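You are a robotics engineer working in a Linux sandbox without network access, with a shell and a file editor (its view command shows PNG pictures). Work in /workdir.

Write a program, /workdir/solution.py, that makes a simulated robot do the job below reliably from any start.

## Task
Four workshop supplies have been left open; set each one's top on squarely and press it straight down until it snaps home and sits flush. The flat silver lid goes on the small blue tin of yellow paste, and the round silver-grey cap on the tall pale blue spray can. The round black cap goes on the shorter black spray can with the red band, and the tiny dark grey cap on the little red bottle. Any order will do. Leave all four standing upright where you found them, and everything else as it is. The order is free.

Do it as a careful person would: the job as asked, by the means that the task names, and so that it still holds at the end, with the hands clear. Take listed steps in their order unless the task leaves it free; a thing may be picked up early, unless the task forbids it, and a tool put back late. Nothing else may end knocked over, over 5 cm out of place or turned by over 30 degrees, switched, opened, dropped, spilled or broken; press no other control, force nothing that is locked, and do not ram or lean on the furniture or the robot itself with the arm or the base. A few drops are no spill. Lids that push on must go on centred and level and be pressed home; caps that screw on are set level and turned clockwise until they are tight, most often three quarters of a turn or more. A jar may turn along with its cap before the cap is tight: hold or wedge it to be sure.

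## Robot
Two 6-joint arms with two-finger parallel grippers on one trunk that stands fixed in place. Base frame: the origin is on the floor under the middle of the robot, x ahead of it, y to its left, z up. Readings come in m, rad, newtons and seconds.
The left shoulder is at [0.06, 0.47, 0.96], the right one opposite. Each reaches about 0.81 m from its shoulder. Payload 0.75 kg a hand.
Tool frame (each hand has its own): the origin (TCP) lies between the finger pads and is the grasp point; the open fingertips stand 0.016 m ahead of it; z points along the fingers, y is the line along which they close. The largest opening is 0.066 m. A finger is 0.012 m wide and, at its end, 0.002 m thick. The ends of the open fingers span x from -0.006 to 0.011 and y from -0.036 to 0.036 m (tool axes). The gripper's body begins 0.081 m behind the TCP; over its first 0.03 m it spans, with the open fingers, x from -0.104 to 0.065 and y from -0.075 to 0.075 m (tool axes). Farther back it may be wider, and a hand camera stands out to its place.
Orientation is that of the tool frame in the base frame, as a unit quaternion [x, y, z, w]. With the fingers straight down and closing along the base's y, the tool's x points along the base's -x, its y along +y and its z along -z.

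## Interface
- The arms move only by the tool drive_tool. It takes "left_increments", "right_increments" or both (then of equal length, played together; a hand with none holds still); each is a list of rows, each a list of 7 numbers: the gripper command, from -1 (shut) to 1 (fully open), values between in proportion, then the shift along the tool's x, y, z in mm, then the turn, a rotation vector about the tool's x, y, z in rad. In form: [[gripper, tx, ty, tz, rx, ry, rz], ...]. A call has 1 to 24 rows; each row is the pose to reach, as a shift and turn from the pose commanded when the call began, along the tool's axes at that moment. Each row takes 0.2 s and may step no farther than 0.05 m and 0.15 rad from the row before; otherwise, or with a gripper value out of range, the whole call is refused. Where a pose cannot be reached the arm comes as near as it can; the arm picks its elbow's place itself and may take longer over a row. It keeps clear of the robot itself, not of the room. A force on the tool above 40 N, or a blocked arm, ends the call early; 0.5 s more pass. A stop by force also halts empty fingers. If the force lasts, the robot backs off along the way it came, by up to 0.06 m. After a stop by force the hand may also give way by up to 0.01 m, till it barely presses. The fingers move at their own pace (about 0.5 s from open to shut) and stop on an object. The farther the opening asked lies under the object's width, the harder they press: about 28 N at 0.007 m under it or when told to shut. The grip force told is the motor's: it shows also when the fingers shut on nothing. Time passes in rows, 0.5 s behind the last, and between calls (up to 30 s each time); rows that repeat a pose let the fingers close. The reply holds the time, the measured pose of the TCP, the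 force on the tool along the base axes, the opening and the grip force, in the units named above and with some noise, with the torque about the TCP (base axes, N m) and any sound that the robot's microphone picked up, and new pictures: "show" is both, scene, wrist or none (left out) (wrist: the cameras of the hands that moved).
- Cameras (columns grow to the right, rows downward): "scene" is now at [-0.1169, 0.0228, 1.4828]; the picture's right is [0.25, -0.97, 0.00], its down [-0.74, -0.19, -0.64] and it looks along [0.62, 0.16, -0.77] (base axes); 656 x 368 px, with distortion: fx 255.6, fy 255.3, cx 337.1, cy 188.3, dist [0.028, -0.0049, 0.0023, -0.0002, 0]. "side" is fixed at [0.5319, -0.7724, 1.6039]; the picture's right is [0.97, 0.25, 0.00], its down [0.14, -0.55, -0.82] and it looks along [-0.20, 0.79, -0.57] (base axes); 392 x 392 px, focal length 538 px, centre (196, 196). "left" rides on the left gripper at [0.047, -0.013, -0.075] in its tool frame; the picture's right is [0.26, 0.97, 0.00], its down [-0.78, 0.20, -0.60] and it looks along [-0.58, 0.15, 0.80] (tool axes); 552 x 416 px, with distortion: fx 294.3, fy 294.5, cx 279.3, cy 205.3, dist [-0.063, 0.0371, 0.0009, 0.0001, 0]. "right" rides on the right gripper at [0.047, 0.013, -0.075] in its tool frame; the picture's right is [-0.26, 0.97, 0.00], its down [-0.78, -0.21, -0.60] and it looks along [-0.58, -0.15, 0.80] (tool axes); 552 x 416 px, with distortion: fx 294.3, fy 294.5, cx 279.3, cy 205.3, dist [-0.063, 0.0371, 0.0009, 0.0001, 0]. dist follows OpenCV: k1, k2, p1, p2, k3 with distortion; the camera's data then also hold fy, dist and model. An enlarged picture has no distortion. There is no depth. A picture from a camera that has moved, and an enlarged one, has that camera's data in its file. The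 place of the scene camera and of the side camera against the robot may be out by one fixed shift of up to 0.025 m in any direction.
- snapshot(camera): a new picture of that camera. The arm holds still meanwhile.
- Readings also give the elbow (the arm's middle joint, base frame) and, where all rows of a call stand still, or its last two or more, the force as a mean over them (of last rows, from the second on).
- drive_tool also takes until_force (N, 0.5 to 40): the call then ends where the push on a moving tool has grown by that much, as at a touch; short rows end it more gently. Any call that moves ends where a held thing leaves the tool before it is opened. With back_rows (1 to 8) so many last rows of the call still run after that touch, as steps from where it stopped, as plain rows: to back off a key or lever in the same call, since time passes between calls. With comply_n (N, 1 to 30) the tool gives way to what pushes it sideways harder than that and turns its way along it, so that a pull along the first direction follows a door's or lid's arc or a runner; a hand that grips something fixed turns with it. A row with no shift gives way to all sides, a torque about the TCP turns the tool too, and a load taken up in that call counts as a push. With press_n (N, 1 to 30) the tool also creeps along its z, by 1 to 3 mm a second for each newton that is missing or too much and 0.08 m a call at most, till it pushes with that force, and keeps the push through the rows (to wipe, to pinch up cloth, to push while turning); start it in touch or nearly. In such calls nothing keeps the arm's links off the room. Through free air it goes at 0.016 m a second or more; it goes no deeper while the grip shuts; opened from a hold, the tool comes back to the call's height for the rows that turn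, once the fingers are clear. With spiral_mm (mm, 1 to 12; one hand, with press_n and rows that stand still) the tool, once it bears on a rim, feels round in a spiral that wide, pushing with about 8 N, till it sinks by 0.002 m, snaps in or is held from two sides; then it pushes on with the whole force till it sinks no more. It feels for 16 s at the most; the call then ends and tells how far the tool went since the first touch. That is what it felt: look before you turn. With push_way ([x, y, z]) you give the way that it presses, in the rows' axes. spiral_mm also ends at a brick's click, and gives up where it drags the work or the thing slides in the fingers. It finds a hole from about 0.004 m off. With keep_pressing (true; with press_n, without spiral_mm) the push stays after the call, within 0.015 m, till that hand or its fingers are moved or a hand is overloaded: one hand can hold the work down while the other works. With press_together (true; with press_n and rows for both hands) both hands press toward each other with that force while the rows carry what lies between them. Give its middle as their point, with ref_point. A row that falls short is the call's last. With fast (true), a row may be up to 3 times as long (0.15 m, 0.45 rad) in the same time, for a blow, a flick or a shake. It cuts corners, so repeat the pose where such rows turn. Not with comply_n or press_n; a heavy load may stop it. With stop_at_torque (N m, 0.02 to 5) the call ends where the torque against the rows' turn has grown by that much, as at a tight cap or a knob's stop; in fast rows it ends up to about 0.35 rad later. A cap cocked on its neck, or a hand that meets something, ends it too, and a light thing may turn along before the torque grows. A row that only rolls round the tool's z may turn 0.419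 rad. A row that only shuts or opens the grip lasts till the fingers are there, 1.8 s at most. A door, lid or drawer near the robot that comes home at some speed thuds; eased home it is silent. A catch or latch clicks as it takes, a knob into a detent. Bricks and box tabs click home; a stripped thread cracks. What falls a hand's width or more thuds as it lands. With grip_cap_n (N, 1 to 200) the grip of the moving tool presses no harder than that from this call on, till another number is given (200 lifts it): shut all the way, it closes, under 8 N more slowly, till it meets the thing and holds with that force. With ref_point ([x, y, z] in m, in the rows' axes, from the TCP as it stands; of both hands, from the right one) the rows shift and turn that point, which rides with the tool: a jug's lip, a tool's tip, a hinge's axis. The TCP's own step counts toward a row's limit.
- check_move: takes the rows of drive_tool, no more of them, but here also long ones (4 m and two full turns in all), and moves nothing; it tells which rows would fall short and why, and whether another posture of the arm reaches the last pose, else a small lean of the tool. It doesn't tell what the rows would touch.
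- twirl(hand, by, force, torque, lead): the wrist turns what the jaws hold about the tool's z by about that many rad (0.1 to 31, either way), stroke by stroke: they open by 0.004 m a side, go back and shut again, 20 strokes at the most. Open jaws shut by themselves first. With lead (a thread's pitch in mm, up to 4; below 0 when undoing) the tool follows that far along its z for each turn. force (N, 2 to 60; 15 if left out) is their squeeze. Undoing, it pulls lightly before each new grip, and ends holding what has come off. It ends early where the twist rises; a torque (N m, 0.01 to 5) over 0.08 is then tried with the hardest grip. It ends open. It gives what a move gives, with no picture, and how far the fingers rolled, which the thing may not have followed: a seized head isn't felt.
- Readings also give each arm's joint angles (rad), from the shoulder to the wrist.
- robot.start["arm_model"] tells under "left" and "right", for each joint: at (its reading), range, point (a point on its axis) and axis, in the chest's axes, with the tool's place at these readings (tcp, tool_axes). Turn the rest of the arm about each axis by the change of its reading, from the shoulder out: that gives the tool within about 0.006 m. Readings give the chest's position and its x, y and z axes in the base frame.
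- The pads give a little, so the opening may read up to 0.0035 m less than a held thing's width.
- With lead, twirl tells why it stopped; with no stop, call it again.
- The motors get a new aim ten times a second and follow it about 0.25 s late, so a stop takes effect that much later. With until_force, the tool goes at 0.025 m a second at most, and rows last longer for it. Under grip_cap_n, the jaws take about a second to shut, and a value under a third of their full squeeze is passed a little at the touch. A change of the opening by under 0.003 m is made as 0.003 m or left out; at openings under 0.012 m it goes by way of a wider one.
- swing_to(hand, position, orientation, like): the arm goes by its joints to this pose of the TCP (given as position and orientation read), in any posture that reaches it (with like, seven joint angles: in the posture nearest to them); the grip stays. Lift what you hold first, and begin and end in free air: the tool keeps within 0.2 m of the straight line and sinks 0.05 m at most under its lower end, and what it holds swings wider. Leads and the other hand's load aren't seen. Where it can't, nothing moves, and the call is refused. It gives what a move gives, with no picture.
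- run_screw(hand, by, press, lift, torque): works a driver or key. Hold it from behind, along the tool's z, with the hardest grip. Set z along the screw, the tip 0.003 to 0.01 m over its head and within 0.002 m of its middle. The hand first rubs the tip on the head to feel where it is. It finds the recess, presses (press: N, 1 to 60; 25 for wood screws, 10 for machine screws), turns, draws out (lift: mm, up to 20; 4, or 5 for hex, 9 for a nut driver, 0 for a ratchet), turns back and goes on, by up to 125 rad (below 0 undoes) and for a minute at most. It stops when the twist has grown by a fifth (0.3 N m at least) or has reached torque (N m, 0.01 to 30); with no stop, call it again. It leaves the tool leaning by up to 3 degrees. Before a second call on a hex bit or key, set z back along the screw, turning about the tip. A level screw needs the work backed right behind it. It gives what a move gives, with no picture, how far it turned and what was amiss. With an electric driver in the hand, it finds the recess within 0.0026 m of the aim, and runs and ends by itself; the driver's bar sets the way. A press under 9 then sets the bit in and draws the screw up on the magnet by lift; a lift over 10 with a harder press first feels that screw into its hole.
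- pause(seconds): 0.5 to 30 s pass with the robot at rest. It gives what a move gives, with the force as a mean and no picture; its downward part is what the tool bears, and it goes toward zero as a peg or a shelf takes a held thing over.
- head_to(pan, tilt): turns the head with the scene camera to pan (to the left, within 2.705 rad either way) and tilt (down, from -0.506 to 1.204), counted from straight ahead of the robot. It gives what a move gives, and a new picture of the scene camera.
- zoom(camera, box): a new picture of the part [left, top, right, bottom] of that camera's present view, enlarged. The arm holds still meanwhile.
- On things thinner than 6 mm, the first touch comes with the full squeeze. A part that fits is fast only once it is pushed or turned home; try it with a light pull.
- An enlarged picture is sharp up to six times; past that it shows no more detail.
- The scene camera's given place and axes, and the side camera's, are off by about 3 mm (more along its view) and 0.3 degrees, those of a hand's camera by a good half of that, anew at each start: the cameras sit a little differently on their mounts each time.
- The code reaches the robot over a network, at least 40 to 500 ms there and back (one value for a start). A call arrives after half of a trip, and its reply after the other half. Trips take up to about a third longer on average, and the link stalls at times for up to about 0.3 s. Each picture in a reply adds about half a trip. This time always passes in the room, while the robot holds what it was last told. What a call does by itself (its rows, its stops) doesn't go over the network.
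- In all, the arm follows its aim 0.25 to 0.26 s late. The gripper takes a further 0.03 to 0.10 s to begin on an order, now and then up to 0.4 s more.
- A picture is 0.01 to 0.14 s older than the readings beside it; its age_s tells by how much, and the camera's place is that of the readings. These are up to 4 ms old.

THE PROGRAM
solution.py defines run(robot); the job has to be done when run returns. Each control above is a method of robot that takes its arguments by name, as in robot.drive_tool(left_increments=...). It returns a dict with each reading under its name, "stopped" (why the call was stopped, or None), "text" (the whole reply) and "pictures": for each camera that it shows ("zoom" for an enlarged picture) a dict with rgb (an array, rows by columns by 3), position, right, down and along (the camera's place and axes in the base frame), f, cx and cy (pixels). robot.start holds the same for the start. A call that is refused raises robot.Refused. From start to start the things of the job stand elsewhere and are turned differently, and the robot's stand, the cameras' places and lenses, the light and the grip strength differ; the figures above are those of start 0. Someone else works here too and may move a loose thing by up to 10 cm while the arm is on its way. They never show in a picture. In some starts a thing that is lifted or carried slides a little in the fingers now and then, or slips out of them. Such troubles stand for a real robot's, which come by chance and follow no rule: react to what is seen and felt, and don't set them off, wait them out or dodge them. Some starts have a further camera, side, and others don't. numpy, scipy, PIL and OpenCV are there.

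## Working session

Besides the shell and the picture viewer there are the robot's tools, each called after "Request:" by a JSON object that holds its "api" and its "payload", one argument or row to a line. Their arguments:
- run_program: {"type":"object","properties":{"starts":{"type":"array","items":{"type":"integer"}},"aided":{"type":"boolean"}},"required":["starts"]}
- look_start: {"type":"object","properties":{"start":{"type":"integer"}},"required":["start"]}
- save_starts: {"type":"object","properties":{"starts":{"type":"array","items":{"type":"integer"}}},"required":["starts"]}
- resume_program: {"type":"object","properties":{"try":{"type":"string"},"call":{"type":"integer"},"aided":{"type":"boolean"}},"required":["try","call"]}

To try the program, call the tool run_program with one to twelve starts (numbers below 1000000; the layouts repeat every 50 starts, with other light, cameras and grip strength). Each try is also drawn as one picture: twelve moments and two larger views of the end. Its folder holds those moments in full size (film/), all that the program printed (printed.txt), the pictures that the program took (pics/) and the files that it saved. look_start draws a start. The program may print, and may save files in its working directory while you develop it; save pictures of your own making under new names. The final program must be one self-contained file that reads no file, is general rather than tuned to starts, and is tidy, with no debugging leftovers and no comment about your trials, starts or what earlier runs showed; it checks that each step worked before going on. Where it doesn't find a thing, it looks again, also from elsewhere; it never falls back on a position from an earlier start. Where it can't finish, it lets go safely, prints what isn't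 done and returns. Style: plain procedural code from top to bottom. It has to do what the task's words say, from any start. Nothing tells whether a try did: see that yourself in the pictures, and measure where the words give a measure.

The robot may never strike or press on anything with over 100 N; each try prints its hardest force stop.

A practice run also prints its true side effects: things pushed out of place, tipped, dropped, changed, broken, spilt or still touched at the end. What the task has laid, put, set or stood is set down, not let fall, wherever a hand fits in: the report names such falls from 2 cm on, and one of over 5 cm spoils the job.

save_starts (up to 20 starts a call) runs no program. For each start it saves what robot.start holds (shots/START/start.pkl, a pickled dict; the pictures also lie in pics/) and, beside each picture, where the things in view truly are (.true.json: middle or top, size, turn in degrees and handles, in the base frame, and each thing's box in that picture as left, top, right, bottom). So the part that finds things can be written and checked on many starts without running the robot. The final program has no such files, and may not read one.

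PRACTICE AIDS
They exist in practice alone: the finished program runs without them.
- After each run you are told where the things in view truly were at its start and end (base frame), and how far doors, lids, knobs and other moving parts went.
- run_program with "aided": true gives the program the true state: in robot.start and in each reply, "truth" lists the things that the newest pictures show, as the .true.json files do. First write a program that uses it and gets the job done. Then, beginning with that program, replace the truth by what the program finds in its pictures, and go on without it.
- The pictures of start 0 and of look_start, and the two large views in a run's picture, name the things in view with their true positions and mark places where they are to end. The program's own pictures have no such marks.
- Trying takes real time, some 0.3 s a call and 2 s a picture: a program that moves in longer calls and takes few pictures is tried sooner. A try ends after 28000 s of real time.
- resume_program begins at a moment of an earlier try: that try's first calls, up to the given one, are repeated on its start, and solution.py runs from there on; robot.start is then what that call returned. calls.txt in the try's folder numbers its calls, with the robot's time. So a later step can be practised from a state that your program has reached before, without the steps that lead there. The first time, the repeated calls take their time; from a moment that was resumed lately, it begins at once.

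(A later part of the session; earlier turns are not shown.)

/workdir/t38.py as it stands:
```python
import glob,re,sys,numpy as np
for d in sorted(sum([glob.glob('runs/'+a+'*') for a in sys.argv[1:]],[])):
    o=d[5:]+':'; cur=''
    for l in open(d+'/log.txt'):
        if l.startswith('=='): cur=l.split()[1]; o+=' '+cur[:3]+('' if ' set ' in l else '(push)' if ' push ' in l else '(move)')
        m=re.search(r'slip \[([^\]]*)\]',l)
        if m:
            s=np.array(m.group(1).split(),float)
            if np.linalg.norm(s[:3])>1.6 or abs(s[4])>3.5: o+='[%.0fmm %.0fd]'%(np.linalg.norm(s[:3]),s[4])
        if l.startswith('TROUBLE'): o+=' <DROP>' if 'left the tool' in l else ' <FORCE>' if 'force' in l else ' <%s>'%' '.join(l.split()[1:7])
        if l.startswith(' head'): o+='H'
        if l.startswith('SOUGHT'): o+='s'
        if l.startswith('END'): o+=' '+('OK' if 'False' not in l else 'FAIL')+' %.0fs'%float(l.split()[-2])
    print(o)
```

Request:
{"api": "run_program", "payload": {
  "starts": [219,221,223,226,227,229,205,207,209,213,214,217],
  "aided": true
}}

```text
start 219: the program ran to its end; ended at 664 s after 482 calls; force stops 0; side effects: none; picture: runs/035_start219/film.png
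truly, at the start (base frame, m): flux tin middle [0.556, -0.207, 0.908], turned 48.0 degrees; zinc spray can middle [0.529, -0.014, 0.988], turned 119.0 degrees; glue activator can middle [0.556, 0.077, 0.972], turned 51.0 degrees; threadlock bottle middle [0.487, 0.109, 0.925], turned 27.0 degrees; glue activator can cap middle [0.4, 0.065, 0.919], turned -90.0 degrees; threadlock cap middle [0.4, 0.175, 0.907], turned -90.0 degrees; zinc spray can button middle [0.529, -0.014, 1.086], slid to -0.0 (shut 0.0, open 0.003); glue activator can button middle [0.556, 0.077, 1.053], slid to -0.0 (shut 0.0, open 0.003); zinc spray can cap middle [0.4, -0.055, 0.919], turned -90.0 degrees; flux tin lid middle [0.4, -0.175, 0.902], turned -90.0 degrees; aluminium block middle [0.66, -0.49, 0.915], turned -90.0 degrees
truly, at the end (base frame, m): flux tin middle [0.556, -0.207, 0.908], turned 48.0 degrees; zinc spray can middle [0.529, -0.014, 0.988], turned 119.0 degrees; glue activator can middle [0.557, 0.076, 0.972], turned 51.0 degrees; threadlock bottle middle [0.487, 0.109, 0.925], turned 27.0 degrees
truly, parts that move: zinc spray can button slides from 0 (shut) to 3 (open) mm: -0 at the start, -0 to -0 on the way, -0 at the end; glue activator can button slides from 0 (shut) to 3 (open) mm: -0 at the start, -0 to -0 on the way, -0 at the end; desk fan vanes turns from 0 (shut) to 180 (open) degrees: 0 at the start, 0 to 0 on the way, 0 at the end; desk fan speed dial turns from 0 (shut) to 120 (open) degrees: 0 at the start, 0 to 0 on the way, 0 at the end; kitchen scale tare button slides from 0 (shut) to 2 (open) mm: -0 at the start, -0 to -0 on the way, -0 at the end; top side bench drawer slides from 0 (shut) to 420 (open) mm: -0 at the start, -0 to -0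 on the way, -0 at the end; middle side bench drawer slides from 0 (shut) to 420 (open) mm: 0 at the start, 0 to 0 on the way, 0 at the end; spray bottle trigger turns from 0 (shut) to 20 (open) degrees: -0 at the start, -0 to -0 on the way, -0 at the end
The lid is fast on the tin.
The tiny cap is fast on the bottle.
The black cap is fast on the black can.
The silver cap is fast on the blue can.

start 221: the program ran to its end; ended at 617 s after 437 calls; force stops 0; side effects: none; picture: runs/035_start221/film.png
truly, at the start (base frame, m): flux tin middle [0.549, -0.122, 0.908], turned -110.0 degrees; zinc spray can middle [0.493, 0.106, 0.988], turned -85.0 degrees; glue activator can middle [0.557, 0.24, 0.972], turned 75.0 degrees; threadlock bottle middle [0.397, 0.422, 0.925], turned 11.0 degrees; zinc spray can button middle [0.493, 0.106, 1.086], slid to -0.0 (shut 0.0, open 0.003); glue activator can cap middle [0.4, 0.206, 0.919], turned -90.0 degrees; glue activator can button middle [0.557, 0.24, 1.053], slid to -0.0 (shut 0.0, open 0.003); threadlock cap middle [0.4, 0.316, 0.907], turned -90.0 degrees; zinc spray can cap middle [0.4, 0.086, 0.919], turned -90.0 degrees; flux tin lid middle [0.4, -0.034, 0.902], turned -90.0 degrees; aluminium block middle [0.66, -0.44, 0.915], turned -90.0 degrees
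truly, at the end (base frame, m): flux tin middle [0.55, -0.122, 0.908], turned -110.0 degrees; zinc spray can middle [0.493, 0.106, 0.988], turned -85.0 degrees; glue activator can middle [0.557, 0.24, 0.972], turned 75.0 degrees; threadlock bottle middle [0.397, 0.422, 0.925], turned 12.0 degrees; threadlock cap middle [0.397, 0.422, 0.947], turned -76.0 degrees; glue activator can cap middle [0.557, 0.24, 1.058], turned -76.0 degrees; glue activator can button middle [0.557, 0.24, 1.053], slid to -0.0 (shut 0.0, open 0.003); zinc spray can cap middle [0.493, 0.106, 1.091], turned -165.0 degrees; zinc spray can button middle [0.493, 0.106, 1.086], slid to -0.0 (shut 0.0, open 0.003)
truly, parts that move: zinc spray can button slides from 0 (shut) to 3 (open) mm: -0 at the start, -0 to -0 on the way, -0 at the end; glue activator can button slides from 0 (shut) to 3 (open) mm: -0 at the start, -0 to -0 on the way, -0 at the end; desk fan vanes turns from 0 (shut) to 180 (open) degrees: 0 at the start, 0 to 0 on the way, 0 at the end; desk fan speed dial turns from 0 (shut) to 120 (open) degrees: 0 at the start, 0 to 0 on the way, 0 at the end; kitchen scale tare button slides from 0 (shut) to 2 (open) mm: -0 at the start, -0 to -0 on the way, -0 at the end; top side bench drawer slides from 0 (shut) to 420 (open) mm: -0 at the start, -0 to -0 on the way, -0 at the end; middle side bench drawer slides from 0 (shut) to 420 (open) mm: 0 at the start, 0 to 0 on the way, 0 at the end; spray bottle trigger turns from 0 (shut) to 20 (open) degrees: -0 at the start, -0 to -0 on the way, -0 at the end
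The lid is fast on the tin.
The tiny cap is fast on the bottle.
The black cap is fast on the black can.
The silver cap is fast on the blue can.

start 223: the program ran to its end; ended at 695 s after 427 calls; force stops 0; side effects: none; picture: runs/035_start223/film.png
truly, at the start (base frame, m): flux tin middle [0.445, -0.371, 0.908], turned -2.0 degrees; zinc spray can middle [0.512, -0.165, 0.988], turned 173.0 degrees; glue activator can middle [0.595, -0.108, 0.972], turned -166.0 degrees; threadlock bottle middle [0.363, 0.176, 0.925], turned -128.0 degrees; zinc spray can button middle [0.512, -0.165, 1.086], slid to -0.0 (shut 0.0, open 0.003); zinc spray can cap middle [0.4, -0.161, 0.919], turned -90.0 degrees; flux tin lid middle [0.4, -0.281, 0.902], turned -90.0 degrees; glue activator can cap middle [0.4, -0.041, 0.919], turned -90.0 degrees; glue activator can button middle [0.595, -0.108, 1.053], slid to -0.0 (shut 0.0, open 0.003); threadlock cap middle [0.4, 0.069, 0.907], turned -90.0 degrees; guide rail middle [0.63, 0.3, 0.907], turned -90.0 degrees
truly, at the end (base frame, m): flux tin middle [0.445, -0.371, 0.908], turned -1.0 degrees; zinc spray can middle [0.512, -0.165, 0.988], turned 173.0 degrees; glue activator can middle [0.596, -0.108, 0.972], turned -166.0 degrees; threadlock bottle middle [0.363, 0.176, 0.925], turned -128.0 degrees; flux tin lid middle [0.445, -0.371, 0.92], turned -1.0 degrees; zinc spray can cap middle [0.512, -0.165, 1.091], turned 0.0 degrees; threadlock cap middle [0.363, 0.176, 0.947], turned -81.0 degrees; zinc spray can button middle [0.512, -0.165, 1.086], slid to -0.0 (shut 0.0, open 0.003)
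truly, parts that move: zinc spray can button slides from 0 (shut) to 3 (open) mm: -0 at the start, -0 to -0 on the way, -0 at the end; glue activator can button slides from 0 (shut) to 3 (open) mm: -0 at the start, -0 to -0 on the way, -0 at the end; desk fan vanes turns from 0 (shut) to 180 (open) degrees: 0 at the start, 0 to 0 on the way, 0 at the end; desk fan speed dial turns from 0 (shut) to 120 (open) degrees: 0 at the start, 0 to 0 on the way, 0 at the end; kitchen scale tare button slides from 0 (shut) to 2 (open) mm: -0 at the start, -0 to -0 on the way, -0 at the end; top side bench drawer slides from 0 (shut) to 420 (open) mm: -0 at the start, -0 to -0 on the way, -0 at the end; middle side bench drawer slides from 0 (shut) to 420 (open) mm: 0 at the start, 0 to 0 on the way, 0 at the end
The lid is fast on the tin.
The tiny cap is fast on the bottle.
The black cap is fast on the black can.
The silver cap is fast on the blue can.

start 226: the program ran to its end; ended at 628 s after 463 calls; force stops 0; side effects: none; picture: runs/035_start226/film.png
truly, at the start (base frame, m): flux tin middle [0.578, -0.172, 0.908], turned 46.0 degrees; zinc spray can middle [0.516, -0.034, 0.988], turned 83.0 degrees; glue activator can middle [0.555, 0.176, 0.972], turned 28.0 degrees; threadlock bottle middle [0.542, 0.276, 0.925], turned 84.0 degrees; glue activator can button middle [0.555, 0.176, 1.053], slid to -0.0 (shut 0.0, open 0.003); threadlock cap middle [0.4, 0.195, 0.907], turned -90.0 degrees; glue activator can cap middle [0.4, 0.085, 0.919], turned -90.0 degrees; zinc spray can button middle [0.516, -0.034, 1.086], slid to -0.0 (shut 0.0, open 0.003); zinc spray can cap middle [0.4, -0.035, 0.919], turned -90.0 degrees; flux tin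 lid middle [0.4, -0.155, 0.902], turned -90.0 degrees; aluminium block middle [0.66, -0.39, 0.915], turned -90.0 degrees
truly, at the end (base frame, m): flux tin middle [0.578, -0.172, 0.908], turned 47.0 degrees; zinc spray can middle [0.516, -0.034, 0.988], turned 83.0 degrees; glue activator can middle [0.555, 0.175, 0.972], turned 28.0 degrees; threadlock bottle middle [0.539, 0.275, 0.925], turned 84.0 degrees; threadlock cap middle [0.539, 0.275, 0.947], turned 89.0 degrees; glue activator can cap middle [0.555, 0.175, 1.058], turned -69.0 degrees; glue activator can button middle [0.555, 0.175, 1.053], slid to -0.0 (shut 0.0, open 0.003)
truly, parts that move: glue activator can button slides from 0 (shut) to 3 (open) mm: -0 at the start, -0 to -0 on the way, -0 at the end; zinc spray can button slides from 0 (shut) to 3 (open) mm: -0 at the start, -0 to -0 on the way, -0 at the end; desk fan vanes turns from 0 (shut) to 180 (open) degrees: 0 at the start, 0 to 0 on the way, 0 at the end; desk fan speed dial turns from 0 (shut) to 120 (open) degrees: 0 at the start, 0 to 0 on the way, 0 at the end; kitchen scale tare button slides from 0 (shut) to 2 (open) mm: -0 at the start, -0 to -0 on the way, -0 at the end; top side bench drawer slides from 0 (shut) to 420 (open) mm: -0 at the start, -0 to -0 on the way, -0 at the end; middle side bench drawer slides from 0 (shut) to 420 (open) mm: 0 at the start, 0 to 0 on the way, 0 at the end
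The lid is fast on the tin.
The tiny cap is fast on the bottle.
The black cap is fast on the black can.
The silver cap is fast on the blue can.

start 227: the program ran to its end; ended at 596 s after 472 calls; force stops 0; side effects: none; picture: runs/035_start227/film.png
truly, at the start (base frame, m): flux tin middle [0.603, -0.245, 0.908], turned -6.0 degrees; zinc spray can middle [0.598, 0.068, 0.988], turned -94.0 degrees; glue activator can middle [0.6, 0.215, 0.972], turned -176.0 degrees; threadlock bottle middle [0.588, 0.303, 0.925], turned 160.0 degrees; glue activator can cap middle [0.46, 0.08, 0.919], turned -90.0 degrees; threadlock cap middle [0.46, 0.19, 0.907], turned -90.0 degrees; zinc spray can button middle [0.598, 0.068, 1.086], slid to -0.0 (shut 0.0, open 0.003); zinc spray can cap middle [0.46, -0.04, 0.919], turned -90.0 degrees; glue activator can button middle [0.6, 0.215, 1.053], slid to -0.0 (shut 0.0, open 0.003); flux tin lid middle [0.46, -0.16, 0.902], turned -90.0 degrees; aluminium block middle [0.66, -0.44, 0.915], turned -90.0 degrees
truly, at the end (base frame, m): flux tin middle [0.604, -0.246, 0.908], turned -7.0 degrees; zinc spray can middle [0.598, 0.068, 0.988], turned -94.0 degrees; glue activator can middle [0.6, 0.215, 0.972], turned -176.0 degrees; threadlock bottle middle [0.589, 0.303, 0.925], turned 160.0 degrees; threadlock cap middle [0.589, 0.303, 0.947], turned -94.0 degrees; glue activator can cap middle [0.6, 0.215, 1.058], turned -140.0 degrees; glue activator can button middle [0.6, 0.215, 1.053], slid to -0.0 (shut 0.0, open 0.003)
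truly, parts that move: zinc spray can button slides from 0 (shut) to 3 (open) mm: -0 at the start, -0 to -0 on the way, -0 at the end; glue activator can button slides from 0 (shut) to 3 (open) mm: -0 at the start, -0 to -0 on the way, -0 at the end; desk fan vanes turns from 0 (shut) to 180 (open) degrees: 0 at the start, 0 to 0 on the way, 0 at the end; desk fan speed dial turns from 0 (shut) to 120 (open) degrees: 0 at the start, 0 to 0 on the way, 0 at the end; kitchen scale tare button slides from 0 (shut) to 2 (open) mm: -0 at the start, -0 to -0 on the way, -0 at the end; top side bench drawer slides from 0 (shut) to 420 (open) mm: -0 at the start, -0 to -0 on the way, -0 at the end; middle side bench drawer slides from 0 (shut) to 420 (open) mm: 0 at the start, 0 to 0 on the way, 0 at the end; spray bottle trigger turns from 0 (shut) to 20 (open) degrees: -0 at the start, -0 to -0 on the way, -0 at the end
The lid is fast on the tin.
The tiny cap is fast on the bottle.
The black cap is fast on the black can.
The silver cap is fast on the blue can.

start 229: the program ran to its end; ended at 639 s after 433 calls; force stops 0; side effects: none; picture: runs/035_start229/film.png
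truly, at the start (base frame, m): flux tin middle [0.49, -0.259, 0.908], turned -115.0 degrees; zinc spray can middle [0.531, -0.083, 0.988], turned 171.0 degrees; glue activator can middle [0.472, 0.037, 0.972], turned -5.0 degrees; threadlock bottle middle [0.453, 0.172, 0.925], turned 135.0 degrees; zinc spray can button middle [0.531, -0.083, 1.086], slid to -0.0 (shut 0.0, open 0.003); glue activator can button middle [0.472, 0.037, 1.053], slid to -0.0 (shut 0.0, open 0.003); zinc spray can cap middle [0.4, -0.16, 0.919], turned -90.0 degrees; glue activator can cap middle [0.4, -0.04, 0.919], turned -90.0 degrees; flux tin lid middle [0.4, -0.28, 0.902], turned -90.0 degrees; threadlock cap middle [0.4, 0.07, 0.907], turned -90.0 degrees
truly, at the end (base frame, m): flux tin middle [0.489, -0.26, 0.908], turned -114.0 degrees; zinc spray can middle [0.531, -0.083, 0.988], turned 170.0 degrees; glue activator can middle [0.472, 0.037, 0.972], turned -5.0 degrees; threadlock bottle middle [0.453, 0.171, 0.925], turned 135.0 degrees; flux tin lid middle [0.489, -0.26, 0.92], turned 64.0 degrees; threadlock cap middle [0.453, 0.171, 0.947], turned -54.0 degrees
truly, parts that move: zinc spray can button slides from 0 (shut) to 3 (open) mm: -0 at the start, -0 to -0 on the way, -0 at the end; glue activator can button slides from 0 (shut) to 3 (open) mm: -0 at the start, -0 to -0 on the way, -0 at the end; desk fan vanes turns from 0 (shut) to 180 (open) degrees: 0 at the start, 0 to 0 on the way, 0 at the end; desk fan speed dial turns from 0 (shut) to 120 (open) degrees: 0 at the start, 0 to 0 on the way, 0 at the end; kitchen scale tare button slides from 0 (shut) to 2 (open) mm: -0 at the start, -0 to -0 on the way, -0 at the end; top side bench drawer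 slides from 0 (shut) to 420 (open) mm: -0 at the start, -0 to -0 on the way, -0 at the end; middle side bench drawer slides from 0 (shut) to 420 (open) mm: 0 at the start, 0 to 0 on the way, 0 at the end; spray bottle trigger turns from 0 (shut) to 20 (open) degrees: -0 at the start, -0 to -0 on the way, -0 at the end
The lid is fast on the tin.
The tiny cap is fast on the bottle.
The black cap is fast on the black can.
The silver cap is fast on the blue can.

start 205: the program ran to its end; ended at 1260 s after 876 calls; force stops 0; side effects: none; picture: runs/035_start205/film.png
truly, at the start (base frame, m): flux tin middle [0.481, -0.118, 0.908], turned -48.0 degrees; zinc spray can middle [0.468, -0.015, 0.988], turned -107.0 degrees; glue activator can middle [0.511, 0.131, 0.972], turned 31.0 degrees; threadlock bottle middle [0.5, 0.294, 0.925], turned -15.0 degrees; glue activator can cap middle [0.4, 0.235, 0.919], turned -90.0 degrees; glue activator can button middle [0.511, 0.131, 1.053], slid to -0.0 (shut 0.0, open 0.003); threadlock cap middle [0.4, 0.345, 0.907], turned -90.0 degrees; zinc spray can cap middle [0.4, 0.115, 0.919], turned -90.0 degrees; zinc spray can button middle [0.468, -0.015, 1.086], slid to -0.0 (shut 0.0, open 0.003); flux tin lid middle [0.4, -0.005, 0.902], turned -90.0 degrees; aluminium block middle [0.66, -0.39, 0.915], turned -90.0 degrees
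truly, at the end (base frame, m): flux tin middle [0.481, -0.117, 0.908], turned -48.0 degrees; zinc spray can middle [0.468, -0.015, 0.988], turned -107.0 degrees; glue activator can middle [0.511, 0.131, 0.972], turned 31.0 degrees; threadlock bottle middle [0.501, 0.294, 0.925], turned -16.0 degrees; threadlock cap middle [0.501, 0.294, 0.947], turned -97.0 degrees; glue activator can cap middle [0.511, 0.131, 1.058], turned 159.0 degrees; glue activator can button middle [0.511, 0.131, 1.053], slid to -0.0 (shut 0.0, open 0.003)
truly, parts that move: glue activator can button slides from 0 (shut) to 3 (open) mm: -0 at the start, -0 to -0 on the way, -0 at the end; zinc spray can button slides from 0 (shut) to 3 (open) mm: -0 at the start, -0 to -0 on the way, -0 at the end; desk fan vanes turns from 0 (shut) to 180 (open) degrees: 0 at the start, 0 to 0 on the way, 0 at the end; desk fan speed dial turns from 0 (shut) to 120 (open) degrees: 0 at the start, 0 to 0 on the way, 0 at the end; kitchen scale tare button slides from 0 (shut) to 2 (open) mm: -0 at the start, -0 to -0 on the way, -0 at the end; top side bench drawer slides from 0 (shut) to 420 (open) mm: -0 at the start, -0 to -0 on the way, -0 at the end; middle side bench drawer slides from 0 (shut) to 420 (open) mm: 0 at the start, 0 to 0 on the way, 0 at the end
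The lid is fast on the tin.
The tiny cap is fast on the bottle.
The black cap is fast on the black can.
The silver cap is fast on the blue can.

start 207: the program ran to its end; ended at 672 s after 492 calls; force stops 0; side effects: none; picture: runs/035_start207/film.png
truly, at the start (base frame, m): flux tin middle [0.559, -0.26, 0.908], turned 114.0 degrees; zinc spray can middle [0.596, -0.165, 0.988], turned -70.0 degrees; glue activator can middle [0.634, -0.063, 0.972], turned 68.0 degrees; threadlock bottle middle [0.517, 0.027, 0.925], turned 159.0 degrees; zinc spray can cap middle [0.45, -0.147, 0.919], turned -90.0 degrees; zinc spray can button middle [0.596, -0.165, 1.086], slid to -0.0 (shut 0.0, open 0.003); flux tin lid middle [0.45, -0.267, 0.902], turned -90.0 degrees; glue activator can cap middle [0.45, -0.027, 0.919], turned -90.0 degrees; glue activator can button middle [0.634, -0.063, 1.053], slid to -0.0 (shut 0.0, open 0.003); threadlock cap middle [0.45, 0.083, 0.907], turned -90.0 degrees
truly, at the end (base frame, m): flux tin middle [0.559, -0.259, 0.908], turned 114.0 degrees; zinc spray can middle [0.596, -0.165, 0.988], turned -70.0 degrees; glue activator can middle [0.635, -0.063, 0.972], turned 67.0 degrees; threadlock bottle middle [0.516, 0.028, 0.925], turned 160.0 degrees; flux tin lid middle [0.559, -0.259, 0.92], turned -65.0 degrees
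truly, parts that move: zinc spray can button slides from 0 (shut) to 3 (open) mm: -0 at the start, -0 to -0 on the way, -0 at the end; glue activator can button slides from 0 (shut) to 3 (open) mm: -0 at the start, -0 to -0 on the way, -0 at the end; desk fan vanes turns from 0 (shut) to 180 (open) degrees: 0 at the start, 0 to 0 on the way, 0 at the end; desk fan speed dial turns from 0 (shut) to 120 (open) degrees: 0 at the start, 0 to 0 on the way, 0 at the end; kitchen scale tare button slides from 0 (shut) to 2 (open) mm: -0 at the start, -0 to -0 on the way, -0 at the end; top side bench drawer slides from 0 (shut) to 420 (open) mm: -0 at the start, -0 to -0 on the way, -0 at the end; middle side bench drawer slides from 0 (shut) to 420 (open) mm: 0 at the start, 0 to 0 on the way, 0 at the end
The lid is fast on the tin.
The tiny cap is fast on the bottle.
The black cap is fast on the black can.
The silver cap is fast on the blue can.

start 209: the program ran to its end; ended at 624 s after 475 calls; force stops 0; side effects: none; picture: runs/035_start209/film.png
truly, at the start (base frame, m): flux tin middle [0.578, -0.098, 0.908], turned 58.0 degrees; zinc spray can middle [0.508, -0.218, 0.988], turned -132.0 degrees; glue activator can middle [0.478, 0.059, 0.972], turned -5.0 degrees; threadlock bottle middle [0.436, 0.134, 0.925], turned -66.0 degrees; zinc spray can button middle [0.508, -0.218, 1.086], slid to -0.0 (shut 0.0, open 0.003); zinc spray can cap middle [0.4, -0.071, 0.919], turned -90.0 degrees; glue activator can button middle [0.478, 0.059, 1.053], slid to -0.0 (shut 0.0, open 0.003); flux tin lid middle [0.4, -0.191, 0.902], turned -90.0 degrees; glue activator can cap middle [0.4, 0.049, 0.919], turned -90.0 degrees; threadlock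 cap middle [0.4, 0.159, 0.907], turned -90.0 degrees; guide rail middle [0.63, 0.5, 0.907], turned -90.0 degrees
truly, at the end (base frame, m): flux tin middle [0.577, -0.098, 0.908], turned 57.0 degrees; zinc spray can middle [0.508, -0.218, 0.988], turned -132.0 degrees; glue activator can middle [0.478, 0.059, 0.972], turned -5.0 degrees; threadlock bottle middle [0.436, 0.134, 0.925], turned -66.0 degrees; zinc spray can cap middle [0.508, -0.218, 1.091], turned -110.0 degrees; zinc spray can button middle [0.508, -0.218, 1.086], slid to -0.0 (shut 0.0, open 0.003); threadlock cap middle [0.436, 0.134, 0.947], turned -97.0 degrees
truly, parts that move: zinc spray can button slides from 0 (shut) to 3 (open) mm: -0 at the start, -0 to -0 on the way, -0 at the end; glue activator can button slides from 0 (shut) to 3 (open) mm: -0 at the start, -0 to -0 on the way, -0 at the end; desk fan vanes turns from 0 (shut) to 180 (open) degrees: 0 at the start, 0 to 0 on the way, 0 at the end; desk fan speed dial turns from 0 (shut) to 120 (open) degrees: 0 at the start, 0 to 0 on the way, 0 at the end; kitchen scale tare button slides from 0 (shut) to 2 (open) mm: -0 at the start, -0 to -0 on the way, -0 at the end; top side bench drawer slides from 0 (shut) to 420 (open) mm: -0 at the start, -0 to -0 on the way, -0 at the end; middle side bench drawer slides from 0 (shut) to 420 (open) mm: 0 at the start, 0 to 0 on the way, 0 at the end
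The lid is fast on the tin.
The tiny cap is fast on the bottle.
The black cap is fast on the black can.
The silver cap is fast on the blue can.

start 213: the program ran to its end; ended at 723 s after 459 calls; force stops 0; side effects: none; picture: runs/035_start213/film.png
truly, at the start (base frame, m): flux tin middle [0.447, -0.274, 0.908], turned 82.0 degrees; zinc spray can middle [0.56, -0.014, 0.988], turned -83.0 degrees; glue activator can middle [0.607, 0.143, 0.972], turned -143.0 degrees; threadlock bottle middle [0.538, 0.25, 0.925], turned 34.0 degrees; glue activator can cap middle [0.45, 0.083, 0.919], turned -90.0 degrees; zinc spray can button middle [0.56, -0.014, 1.086], slid to -0.0 (shut 0.0, open 0.003); threadlock cap middle [0.45, 0.193, 0.907], turned -90.0 degrees; zinc spray can cap middle [0.45, -0.037, 0.919], turned -90.0 degrees; glue activator can button middle [0.607, 0.143, 1.053], slid to -0.0 (shut 0.0, open 0.003); flux tin lid middle [0.45, -0.157, 0.902], turned -90.0 degrees
truly, at the end (base frame, m): flux tin middle [0.447, -0.275, 0.908], turned 82.0 degrees; zinc spray can middle [0.561, -0.014, 0.988], turned -84.0 degrees; glue activator can middle [0.608, 0.142, 0.972], turned -143.0 degrees; threadlock bottle middle [0.537, 0.25, 0.925], turned 35.0 degrees; flux tin lid middle [0.447, -0.275, 0.92], turned -98.0 degrees; threadlock cap middle [0.537, 0.25, 0.947], turned -76.0 degrees
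truly, parts that move: zinc spray can button slides from 0 (shut) to 3 (open) mm: -0 at the start, -0 to -0 on the way, -0 at the end; glue activator can button slides from 0 (shut) to 3 (open) mm: -0 at the start, -0 to -0 on the way, -0 at the end; desk fan vanes turns from 0 (shut) to 180 (open) degrees: 0 at the start, 0 to 0 on the way, 0 at the end; desk fan speed dial turns from 0 (shut) to 120 (open) degrees: 0 at the start, 0 to 0 on the way, 0 at the end; kitchen scale tare button slides from 0 (shut) to 2 (open) mm: -0 at the start, -0 to -0 on the way, -0 at the end; top side bench drawer slides from 0 (shut) to 420 (open) mm: -0 at the start, -0 to -0 on the way, -0 at the end; middle side bench drawer slides from 0 (shut) to 420 (open) mm: 0 at the start, 0 to 0 on the way, 0 at the end; spray bottle trigger turns from 0 (shut) to 20 (open) degrees: -0 at the start, -0 to -0 on the way, -0 at the end
The lid is fast on the tin.
The tiny cap is fast on the bottle.
The black cap is fast on the black can.
The silver cap is fast on the blue can.

start 214: the program ran to its end; ended at 663 s after 472 calls; force stops 0; side effects: none; picture: runs/035_start214/film.png
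truly, at the start (base frame, m): flux tin middle [0.633, -0.246, 0.908], turned -1.0 degrees; zinc spray can middle [0.587, -0.057, 0.988], turned 102.0 degrees; glue activator can middle [0.65, 0.162, 0.972], turned -158.0 degrees; threadlock bottle middle [0.466, 0.357, 0.925], turned -71.0 degrees; threadlock cap middle [0.45, 0.209, 0.907], turned -90.0 degrees; glue activator can cap middle [0.45, 0.099, 0.919], turned -90.0 degrees; zinc spray can cap middle [0.45, -0.021, 0.919], turned -90.0 degrees; glue activator can button middle [0.65, 0.162, 1.053], slid to -0.0 (shut 0.0, open 0.003); zinc spray can button middle [0.587, -0.057, 1.086], slid to -0.0 (shut 0.0, open 0.003); flux tin lid middle [0.45, -0.141, 0.902], turned -90.0 degrees
truly, at the end (base frame, m): flux tin middle [0.634, -0.247, 0.908], turned -3.0 degrees; zinc spray can middle [0.588, -0.056, 0.988], turned 101.0 degrees; glue activator can middle [0.651, 0.161, 0.972], turned -158.0 degrees; threadlock bottle middle [0.466, 0.357, 0.925], turned -71.0 degrees; threadlock cap middle [0.466, 0.357, 0.947], turned -71.0 degrees
truly, parts that move: glue activator can button slides from 0 (shut) to 3 (open) mm: -0 at the start, -0 to -0 on the way, -0 at the end; zinc spray can button slides from 0 (shut) to 3 (open) mm: -0 at the start, -0 to -0 on the way, -0 at the end; desk fan vanes turns from 0 (shut) to 180 (open) degrees: 0 at the start, 0 to 0 on the way, 0 at the end; desk fan speed dial turns from 0 (shut) to 120 (open) degrees: 0 at the start, 0 to 0 on the way, 0 at the end; kitchen scale tare button slides from 0 (shut) to 2 (open) mm: -0 at the start, -0 to -0 on the way, -0 at the end; top side bench drawer slides from 0 (shut) to 420 (open) mm: -0 at the start,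 -0 to -0 on the way, -0 at the end; middle side bench drawer slides from 0 (shut) to 420 (open) mm: 0 at the start, 0 to 0 on the way, 0 at the end; spray bottle trigger turns from 0 (shut) to 20 (open) degrees: -0 at the start, -0 to -0 on the way, -0 at the end
The lid is fast on the tin.
The tiny cap is fast on the bottle.
The black cap is fast on the black can.
The silver cap is fast on the blue can.

start 217: the program ran to its end; ended at 712 s after 478 calls; force stops 0; side effects: none; picture: runs/035_start217/film.png
truly, at the start (base frame, m): flux tin middle [0.641, -0.258, 0.908], turned 86.0 degrees; zinc spray can middle [0.579, -0.002, 0.988], turned 81.0 degrees; glue activator can middle [0.578, 0.105, 0.972], turned -7.0 degrees; threadlock bottle middle [0.579, 0.244, 0.925], turned -133.0 degrees; zinc spray can cap middle [0.465, -0.04, 0.919], turned -90.0 degrees; glue activator can cap middle [0.465, 0.08, 0.919], turned -90.0 degrees; zinc spray can button middle [0.579, -0.002, 1.086], slid to -0.0 (shut 0.0, open 0.003); glue activator can button middle [0.578, 0.105, 1.053], slid to -0.0 (shut 0.0, open 0.003); flux tin lid middle [0.465, -0.16, 0.902], turned -90.0 degrees; threadlock cap middle [0.465, 0.19, 0.907], turned -90.0 degrees
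truly, at the end (base frame, m): flux tin middle [0.64, -0.258, 0.908], turned 86.0 degrees; zinc spray can middle [0.579, -0.002, 0.988], turned 81.0 degrees; glue activator can middle [0.579, 0.104, 0.972], turned -6.0 degrees; threadlock bottle middle [0.579, 0.244, 0.925], turned -134.0 degrees
truly, parts that move: zinc spray can button slides from 0 (shut) to 3 (open) mm: -0 at the start, -0 to -0 on the way, -0 at the end; glue activator can button slides from 0 (shut) to 3 (open) mm: -0 at the start, -0 to -0 on the way, -0 at the end; desk fan vanes turns from 0 (shut) to 180 (open) degrees: 0 at the start, 0 to 0 on the way, 0 at the end; desk fan speed dial turns from 0 (shut) to 120 (open) degrees: 0 at the start, 0 to 0 on the way, 0 at the end; kitchen scale tare button slides from 0 (shut) to 2 (open) mm: -0 at the start, -0 to -0 on the way, -0 at the end; top side bench drawer slides from 0 (shut) to 420 (open) mm: -0 at the start, -0 to -0 on the way, -0 at the end; middle side bench drawer slides from 0 (shut) to 420 (open) mm: 0 at the start, 0 to 0 on the way, 0 at the end; spray bottle trigger turns from 0 (shut) to 20 (open) degrees: -0 at the start, -0 to -0 on the way, -0 at the end
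The lid is fast on the tin.
The tiny cap is fast on the bottle.
The black cap is fast on the black can.
The silver cap is fast on the blue can.
```

```bash
cd /workdir && python t38.py 035; grep follow runs/035_*/log.txt | head -80
```

```text
035_start205: lid(move) lid(move) lid(move) lid(move) lid(move) lid(move) tin bla silH lid(move) lid OK 1258s
035_start207: lid tin blaH silH OK 670s
035_start209: lid tin bla sil OK 623s
035_start213: lid tin bla sil[2mm 0d]H OK 719s
035_start214: lid tin bla silH OK 660s
035_start217: lid tin bla silH OK 708s
035_start219: lid tin bla sil[2mm 0d]H OK 662s
035_start221: lid tin bla sil OK 615s
035_start223: lid tin bla sil OK 691s
035_start226: lid tin bla sil OK 626s
035_start227: lid tin bla silH[2mm 4d] OK 595s
035_start229: lid tin bla sil OK 637s
runs/035_start205/log.txt: follow tinin:0.98 :0.98 | [-0.  0.  0.]
runs/035_start205/log.txt: follow tinin:0.98 :0.98 | [0. 0. 0.]
runs/035_start205/log.txt: follow tinin:0.98 :0.98 | [-0.  0.  0.]
runs/035_start205/log.txt: follow tinin:0.98 :0.98 | [-0.  0.  0.]
runs/035_start205/log.txt: follow tinin:0.98 :0.98 | [ 0. -0. -0.]
runs/035_start205/log.txt: follow tinin:0.98 :0.98 | [ 0. -0. -0.]
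runs/035_start205/log.txt: follow botle:0.68 :0.68 | [ 0.1 -0.1  0. ]
runs/035_start205/log.txt: follow blaan:0.47 :0.47 | [-0. -0. -0.]
runs/035_start205/log.txt: follow bluan:0.52 :0.52 | [-0.1  0.1  0.1]
runs/035_start205/log.txt: follow tinin:0.98 :0.98 | [-0. -0. -0.]
runs/035_start205/log.txt: follow tinin:0.79 :0.79 | [-0.  0.  0.]
runs/035_start207/log.txt: follow tinin:0.97 :0.97 | [-0.  0.  0.]
runs/035_start207/log.txt: follow botle:0.84 :0.84 | [ 0.  -0.1 -0. ]
runs/035_start207/log.txt: follow blaan:0.64 :0.64 | [0.2 0.  0. ]
runs/035_start207/log.txt: follow bluan:0.22 :0.10 !| [0. 0. 0.]
runs/035_start209/log.txt: follow tinin:0.90 :0.90 | [ 0.  0. -0.]
runs/035_start209/log.txt: follow botle:0.43 :0.31 !| [0. 0. 0.]
runs/035_start209/log.txt: follow blaan:0.36 :0.23 !| [0. 0. 0.]
runs/035_start209/log.txt: follow bluan:0.20 :0.00 !| [0. 0. 0.]
runs/035_start213/log.txt: follow tinin:0.98 :0.98 | [0. 0. 0.]
runs/035_start213/log.txt: follow botle:0.22 :0.00 !| [0. 0. 0.]
runs/035_start213/log.txt: follow blaan:0.60 :0.60 | [ 0.1 -0.1  0. ]
runs/035_start213/log.txt: follow bluan:0.58 :0.58 | [-0.2 -0.1  0. ]
runs/035_start214/log.txt: follow tinin:0.53 :0.00 !| [0. 0. 0.]
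runs/035_start214/log.txt: follow botle:0.75 :0.75 | [-0.2 -0.1 -0. ]
runs/035_start214/log.txt: follow blaan:0.40 :0.40 | [-0.2 -0.   0.1]
runs/035_start214/log.txt: follow bluan:0.61 :0.61 | [-0.1  0.2  0. ]
runs/035_start217/log.txt: follow tinin:0.64 :0.00 !| [0. 0. 0.]
runs/035_start217/log.txt: follow botle:0.17 :0.00 !| [0. 0. 0.]
runs/035_start217/log.txt: follow blaan:0.41 :0.32 !| [0. 0. 0.]
runs/035_start217/log.txt: follow bluan:0.58 :0.58 | [-0.1 -0.3  0.1]
runs/035_start219/log.txt: follow tinin:0.64 :0.00 !| [0. 0. 0.]
runs/035_start219/log.txt: follow botle:0.83 :0.84 | [-0.1 -0.  -0. ]
runs/035_start219/log.txt: follow blaan:0.53 :0.53 | [ 0.1 -0.   0. ]
runs/035_start219/log.txt: follow bluan:0.68 :0.68 | [-0.1 -0.   0. ]
runs/035_start221/log.txt: follow tinin:0.45 :0.00 !| [0. 0. 0.]
runs/035_start221/log.txt: follow botle:0.68 :0.68 | [-0.3 -0.2  0. ]
runs/035_start221/log.txt: follow blaan:0.37 :0.35 | [-0.1 -0.1  0. ]
runs/035_start221/log.txt: follow bluan:0.17 :0.04 !| [0. 0. 0.]
runs/035_start223/log.txt: follow tinin:0.91 :0.91 | [ 0.  -0.1 -0. ]
runs/035_start223/log.txt: follow botle:0.83 :0.83 | [-0.1 -0.   0. ]
runs/035_start223/log.txt: follow blaan:0.69 :0.69 | [-0. -0. -0.]
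runs/035_start223/log.txt: follow bluan:0.14 :0.13 !| [0. 0. 0.]
runs/035_start226/log.txt: follow tinin:0.65 :0.00 !| [0. 0. 0.]
runs/035_start226/log.txt: follow botle:0.31 :0.00 !| [0. 0. 0.]
runs/035_start226/log.txt: follow blaan:0.61 :0.61 | [-0.2  0.1  0. ]
runs/035_start226/log.txt: follow bluan:0.58 :0.58 | [-0.1  0.2  0.1]
runs/035_start227/log.txt: follow tinin:0.63 :0.00 !| [0. 0. 0.]
runs/035_start227/log.txt: follow botle:0.46 :0.00 !| [0. 0. 0.]
runs/035_start227/log.txt: follow blaan:0.64 :0.64 | [ 0. -0.  0.]
runs/035_start227/log.txt: follow bluan:0.68 :0.68 | [ 0.1 -0.  -0. ]
runs/035_start229/log.txt: follow tinin:0.98 :0.98 | [-0.  0.  0.]
runs/035_start229/log.txt: follow botle:0.34 :0.26 !| [0. 0. 0.]
runs/035_start229/log.txt: follow blaan:0.52 :0.52 | [ 0.1 -0.   0. ]
runs/035_start229/log.txt: follow bluan:0.61 :0.61 | [0. 0. 0.]
```

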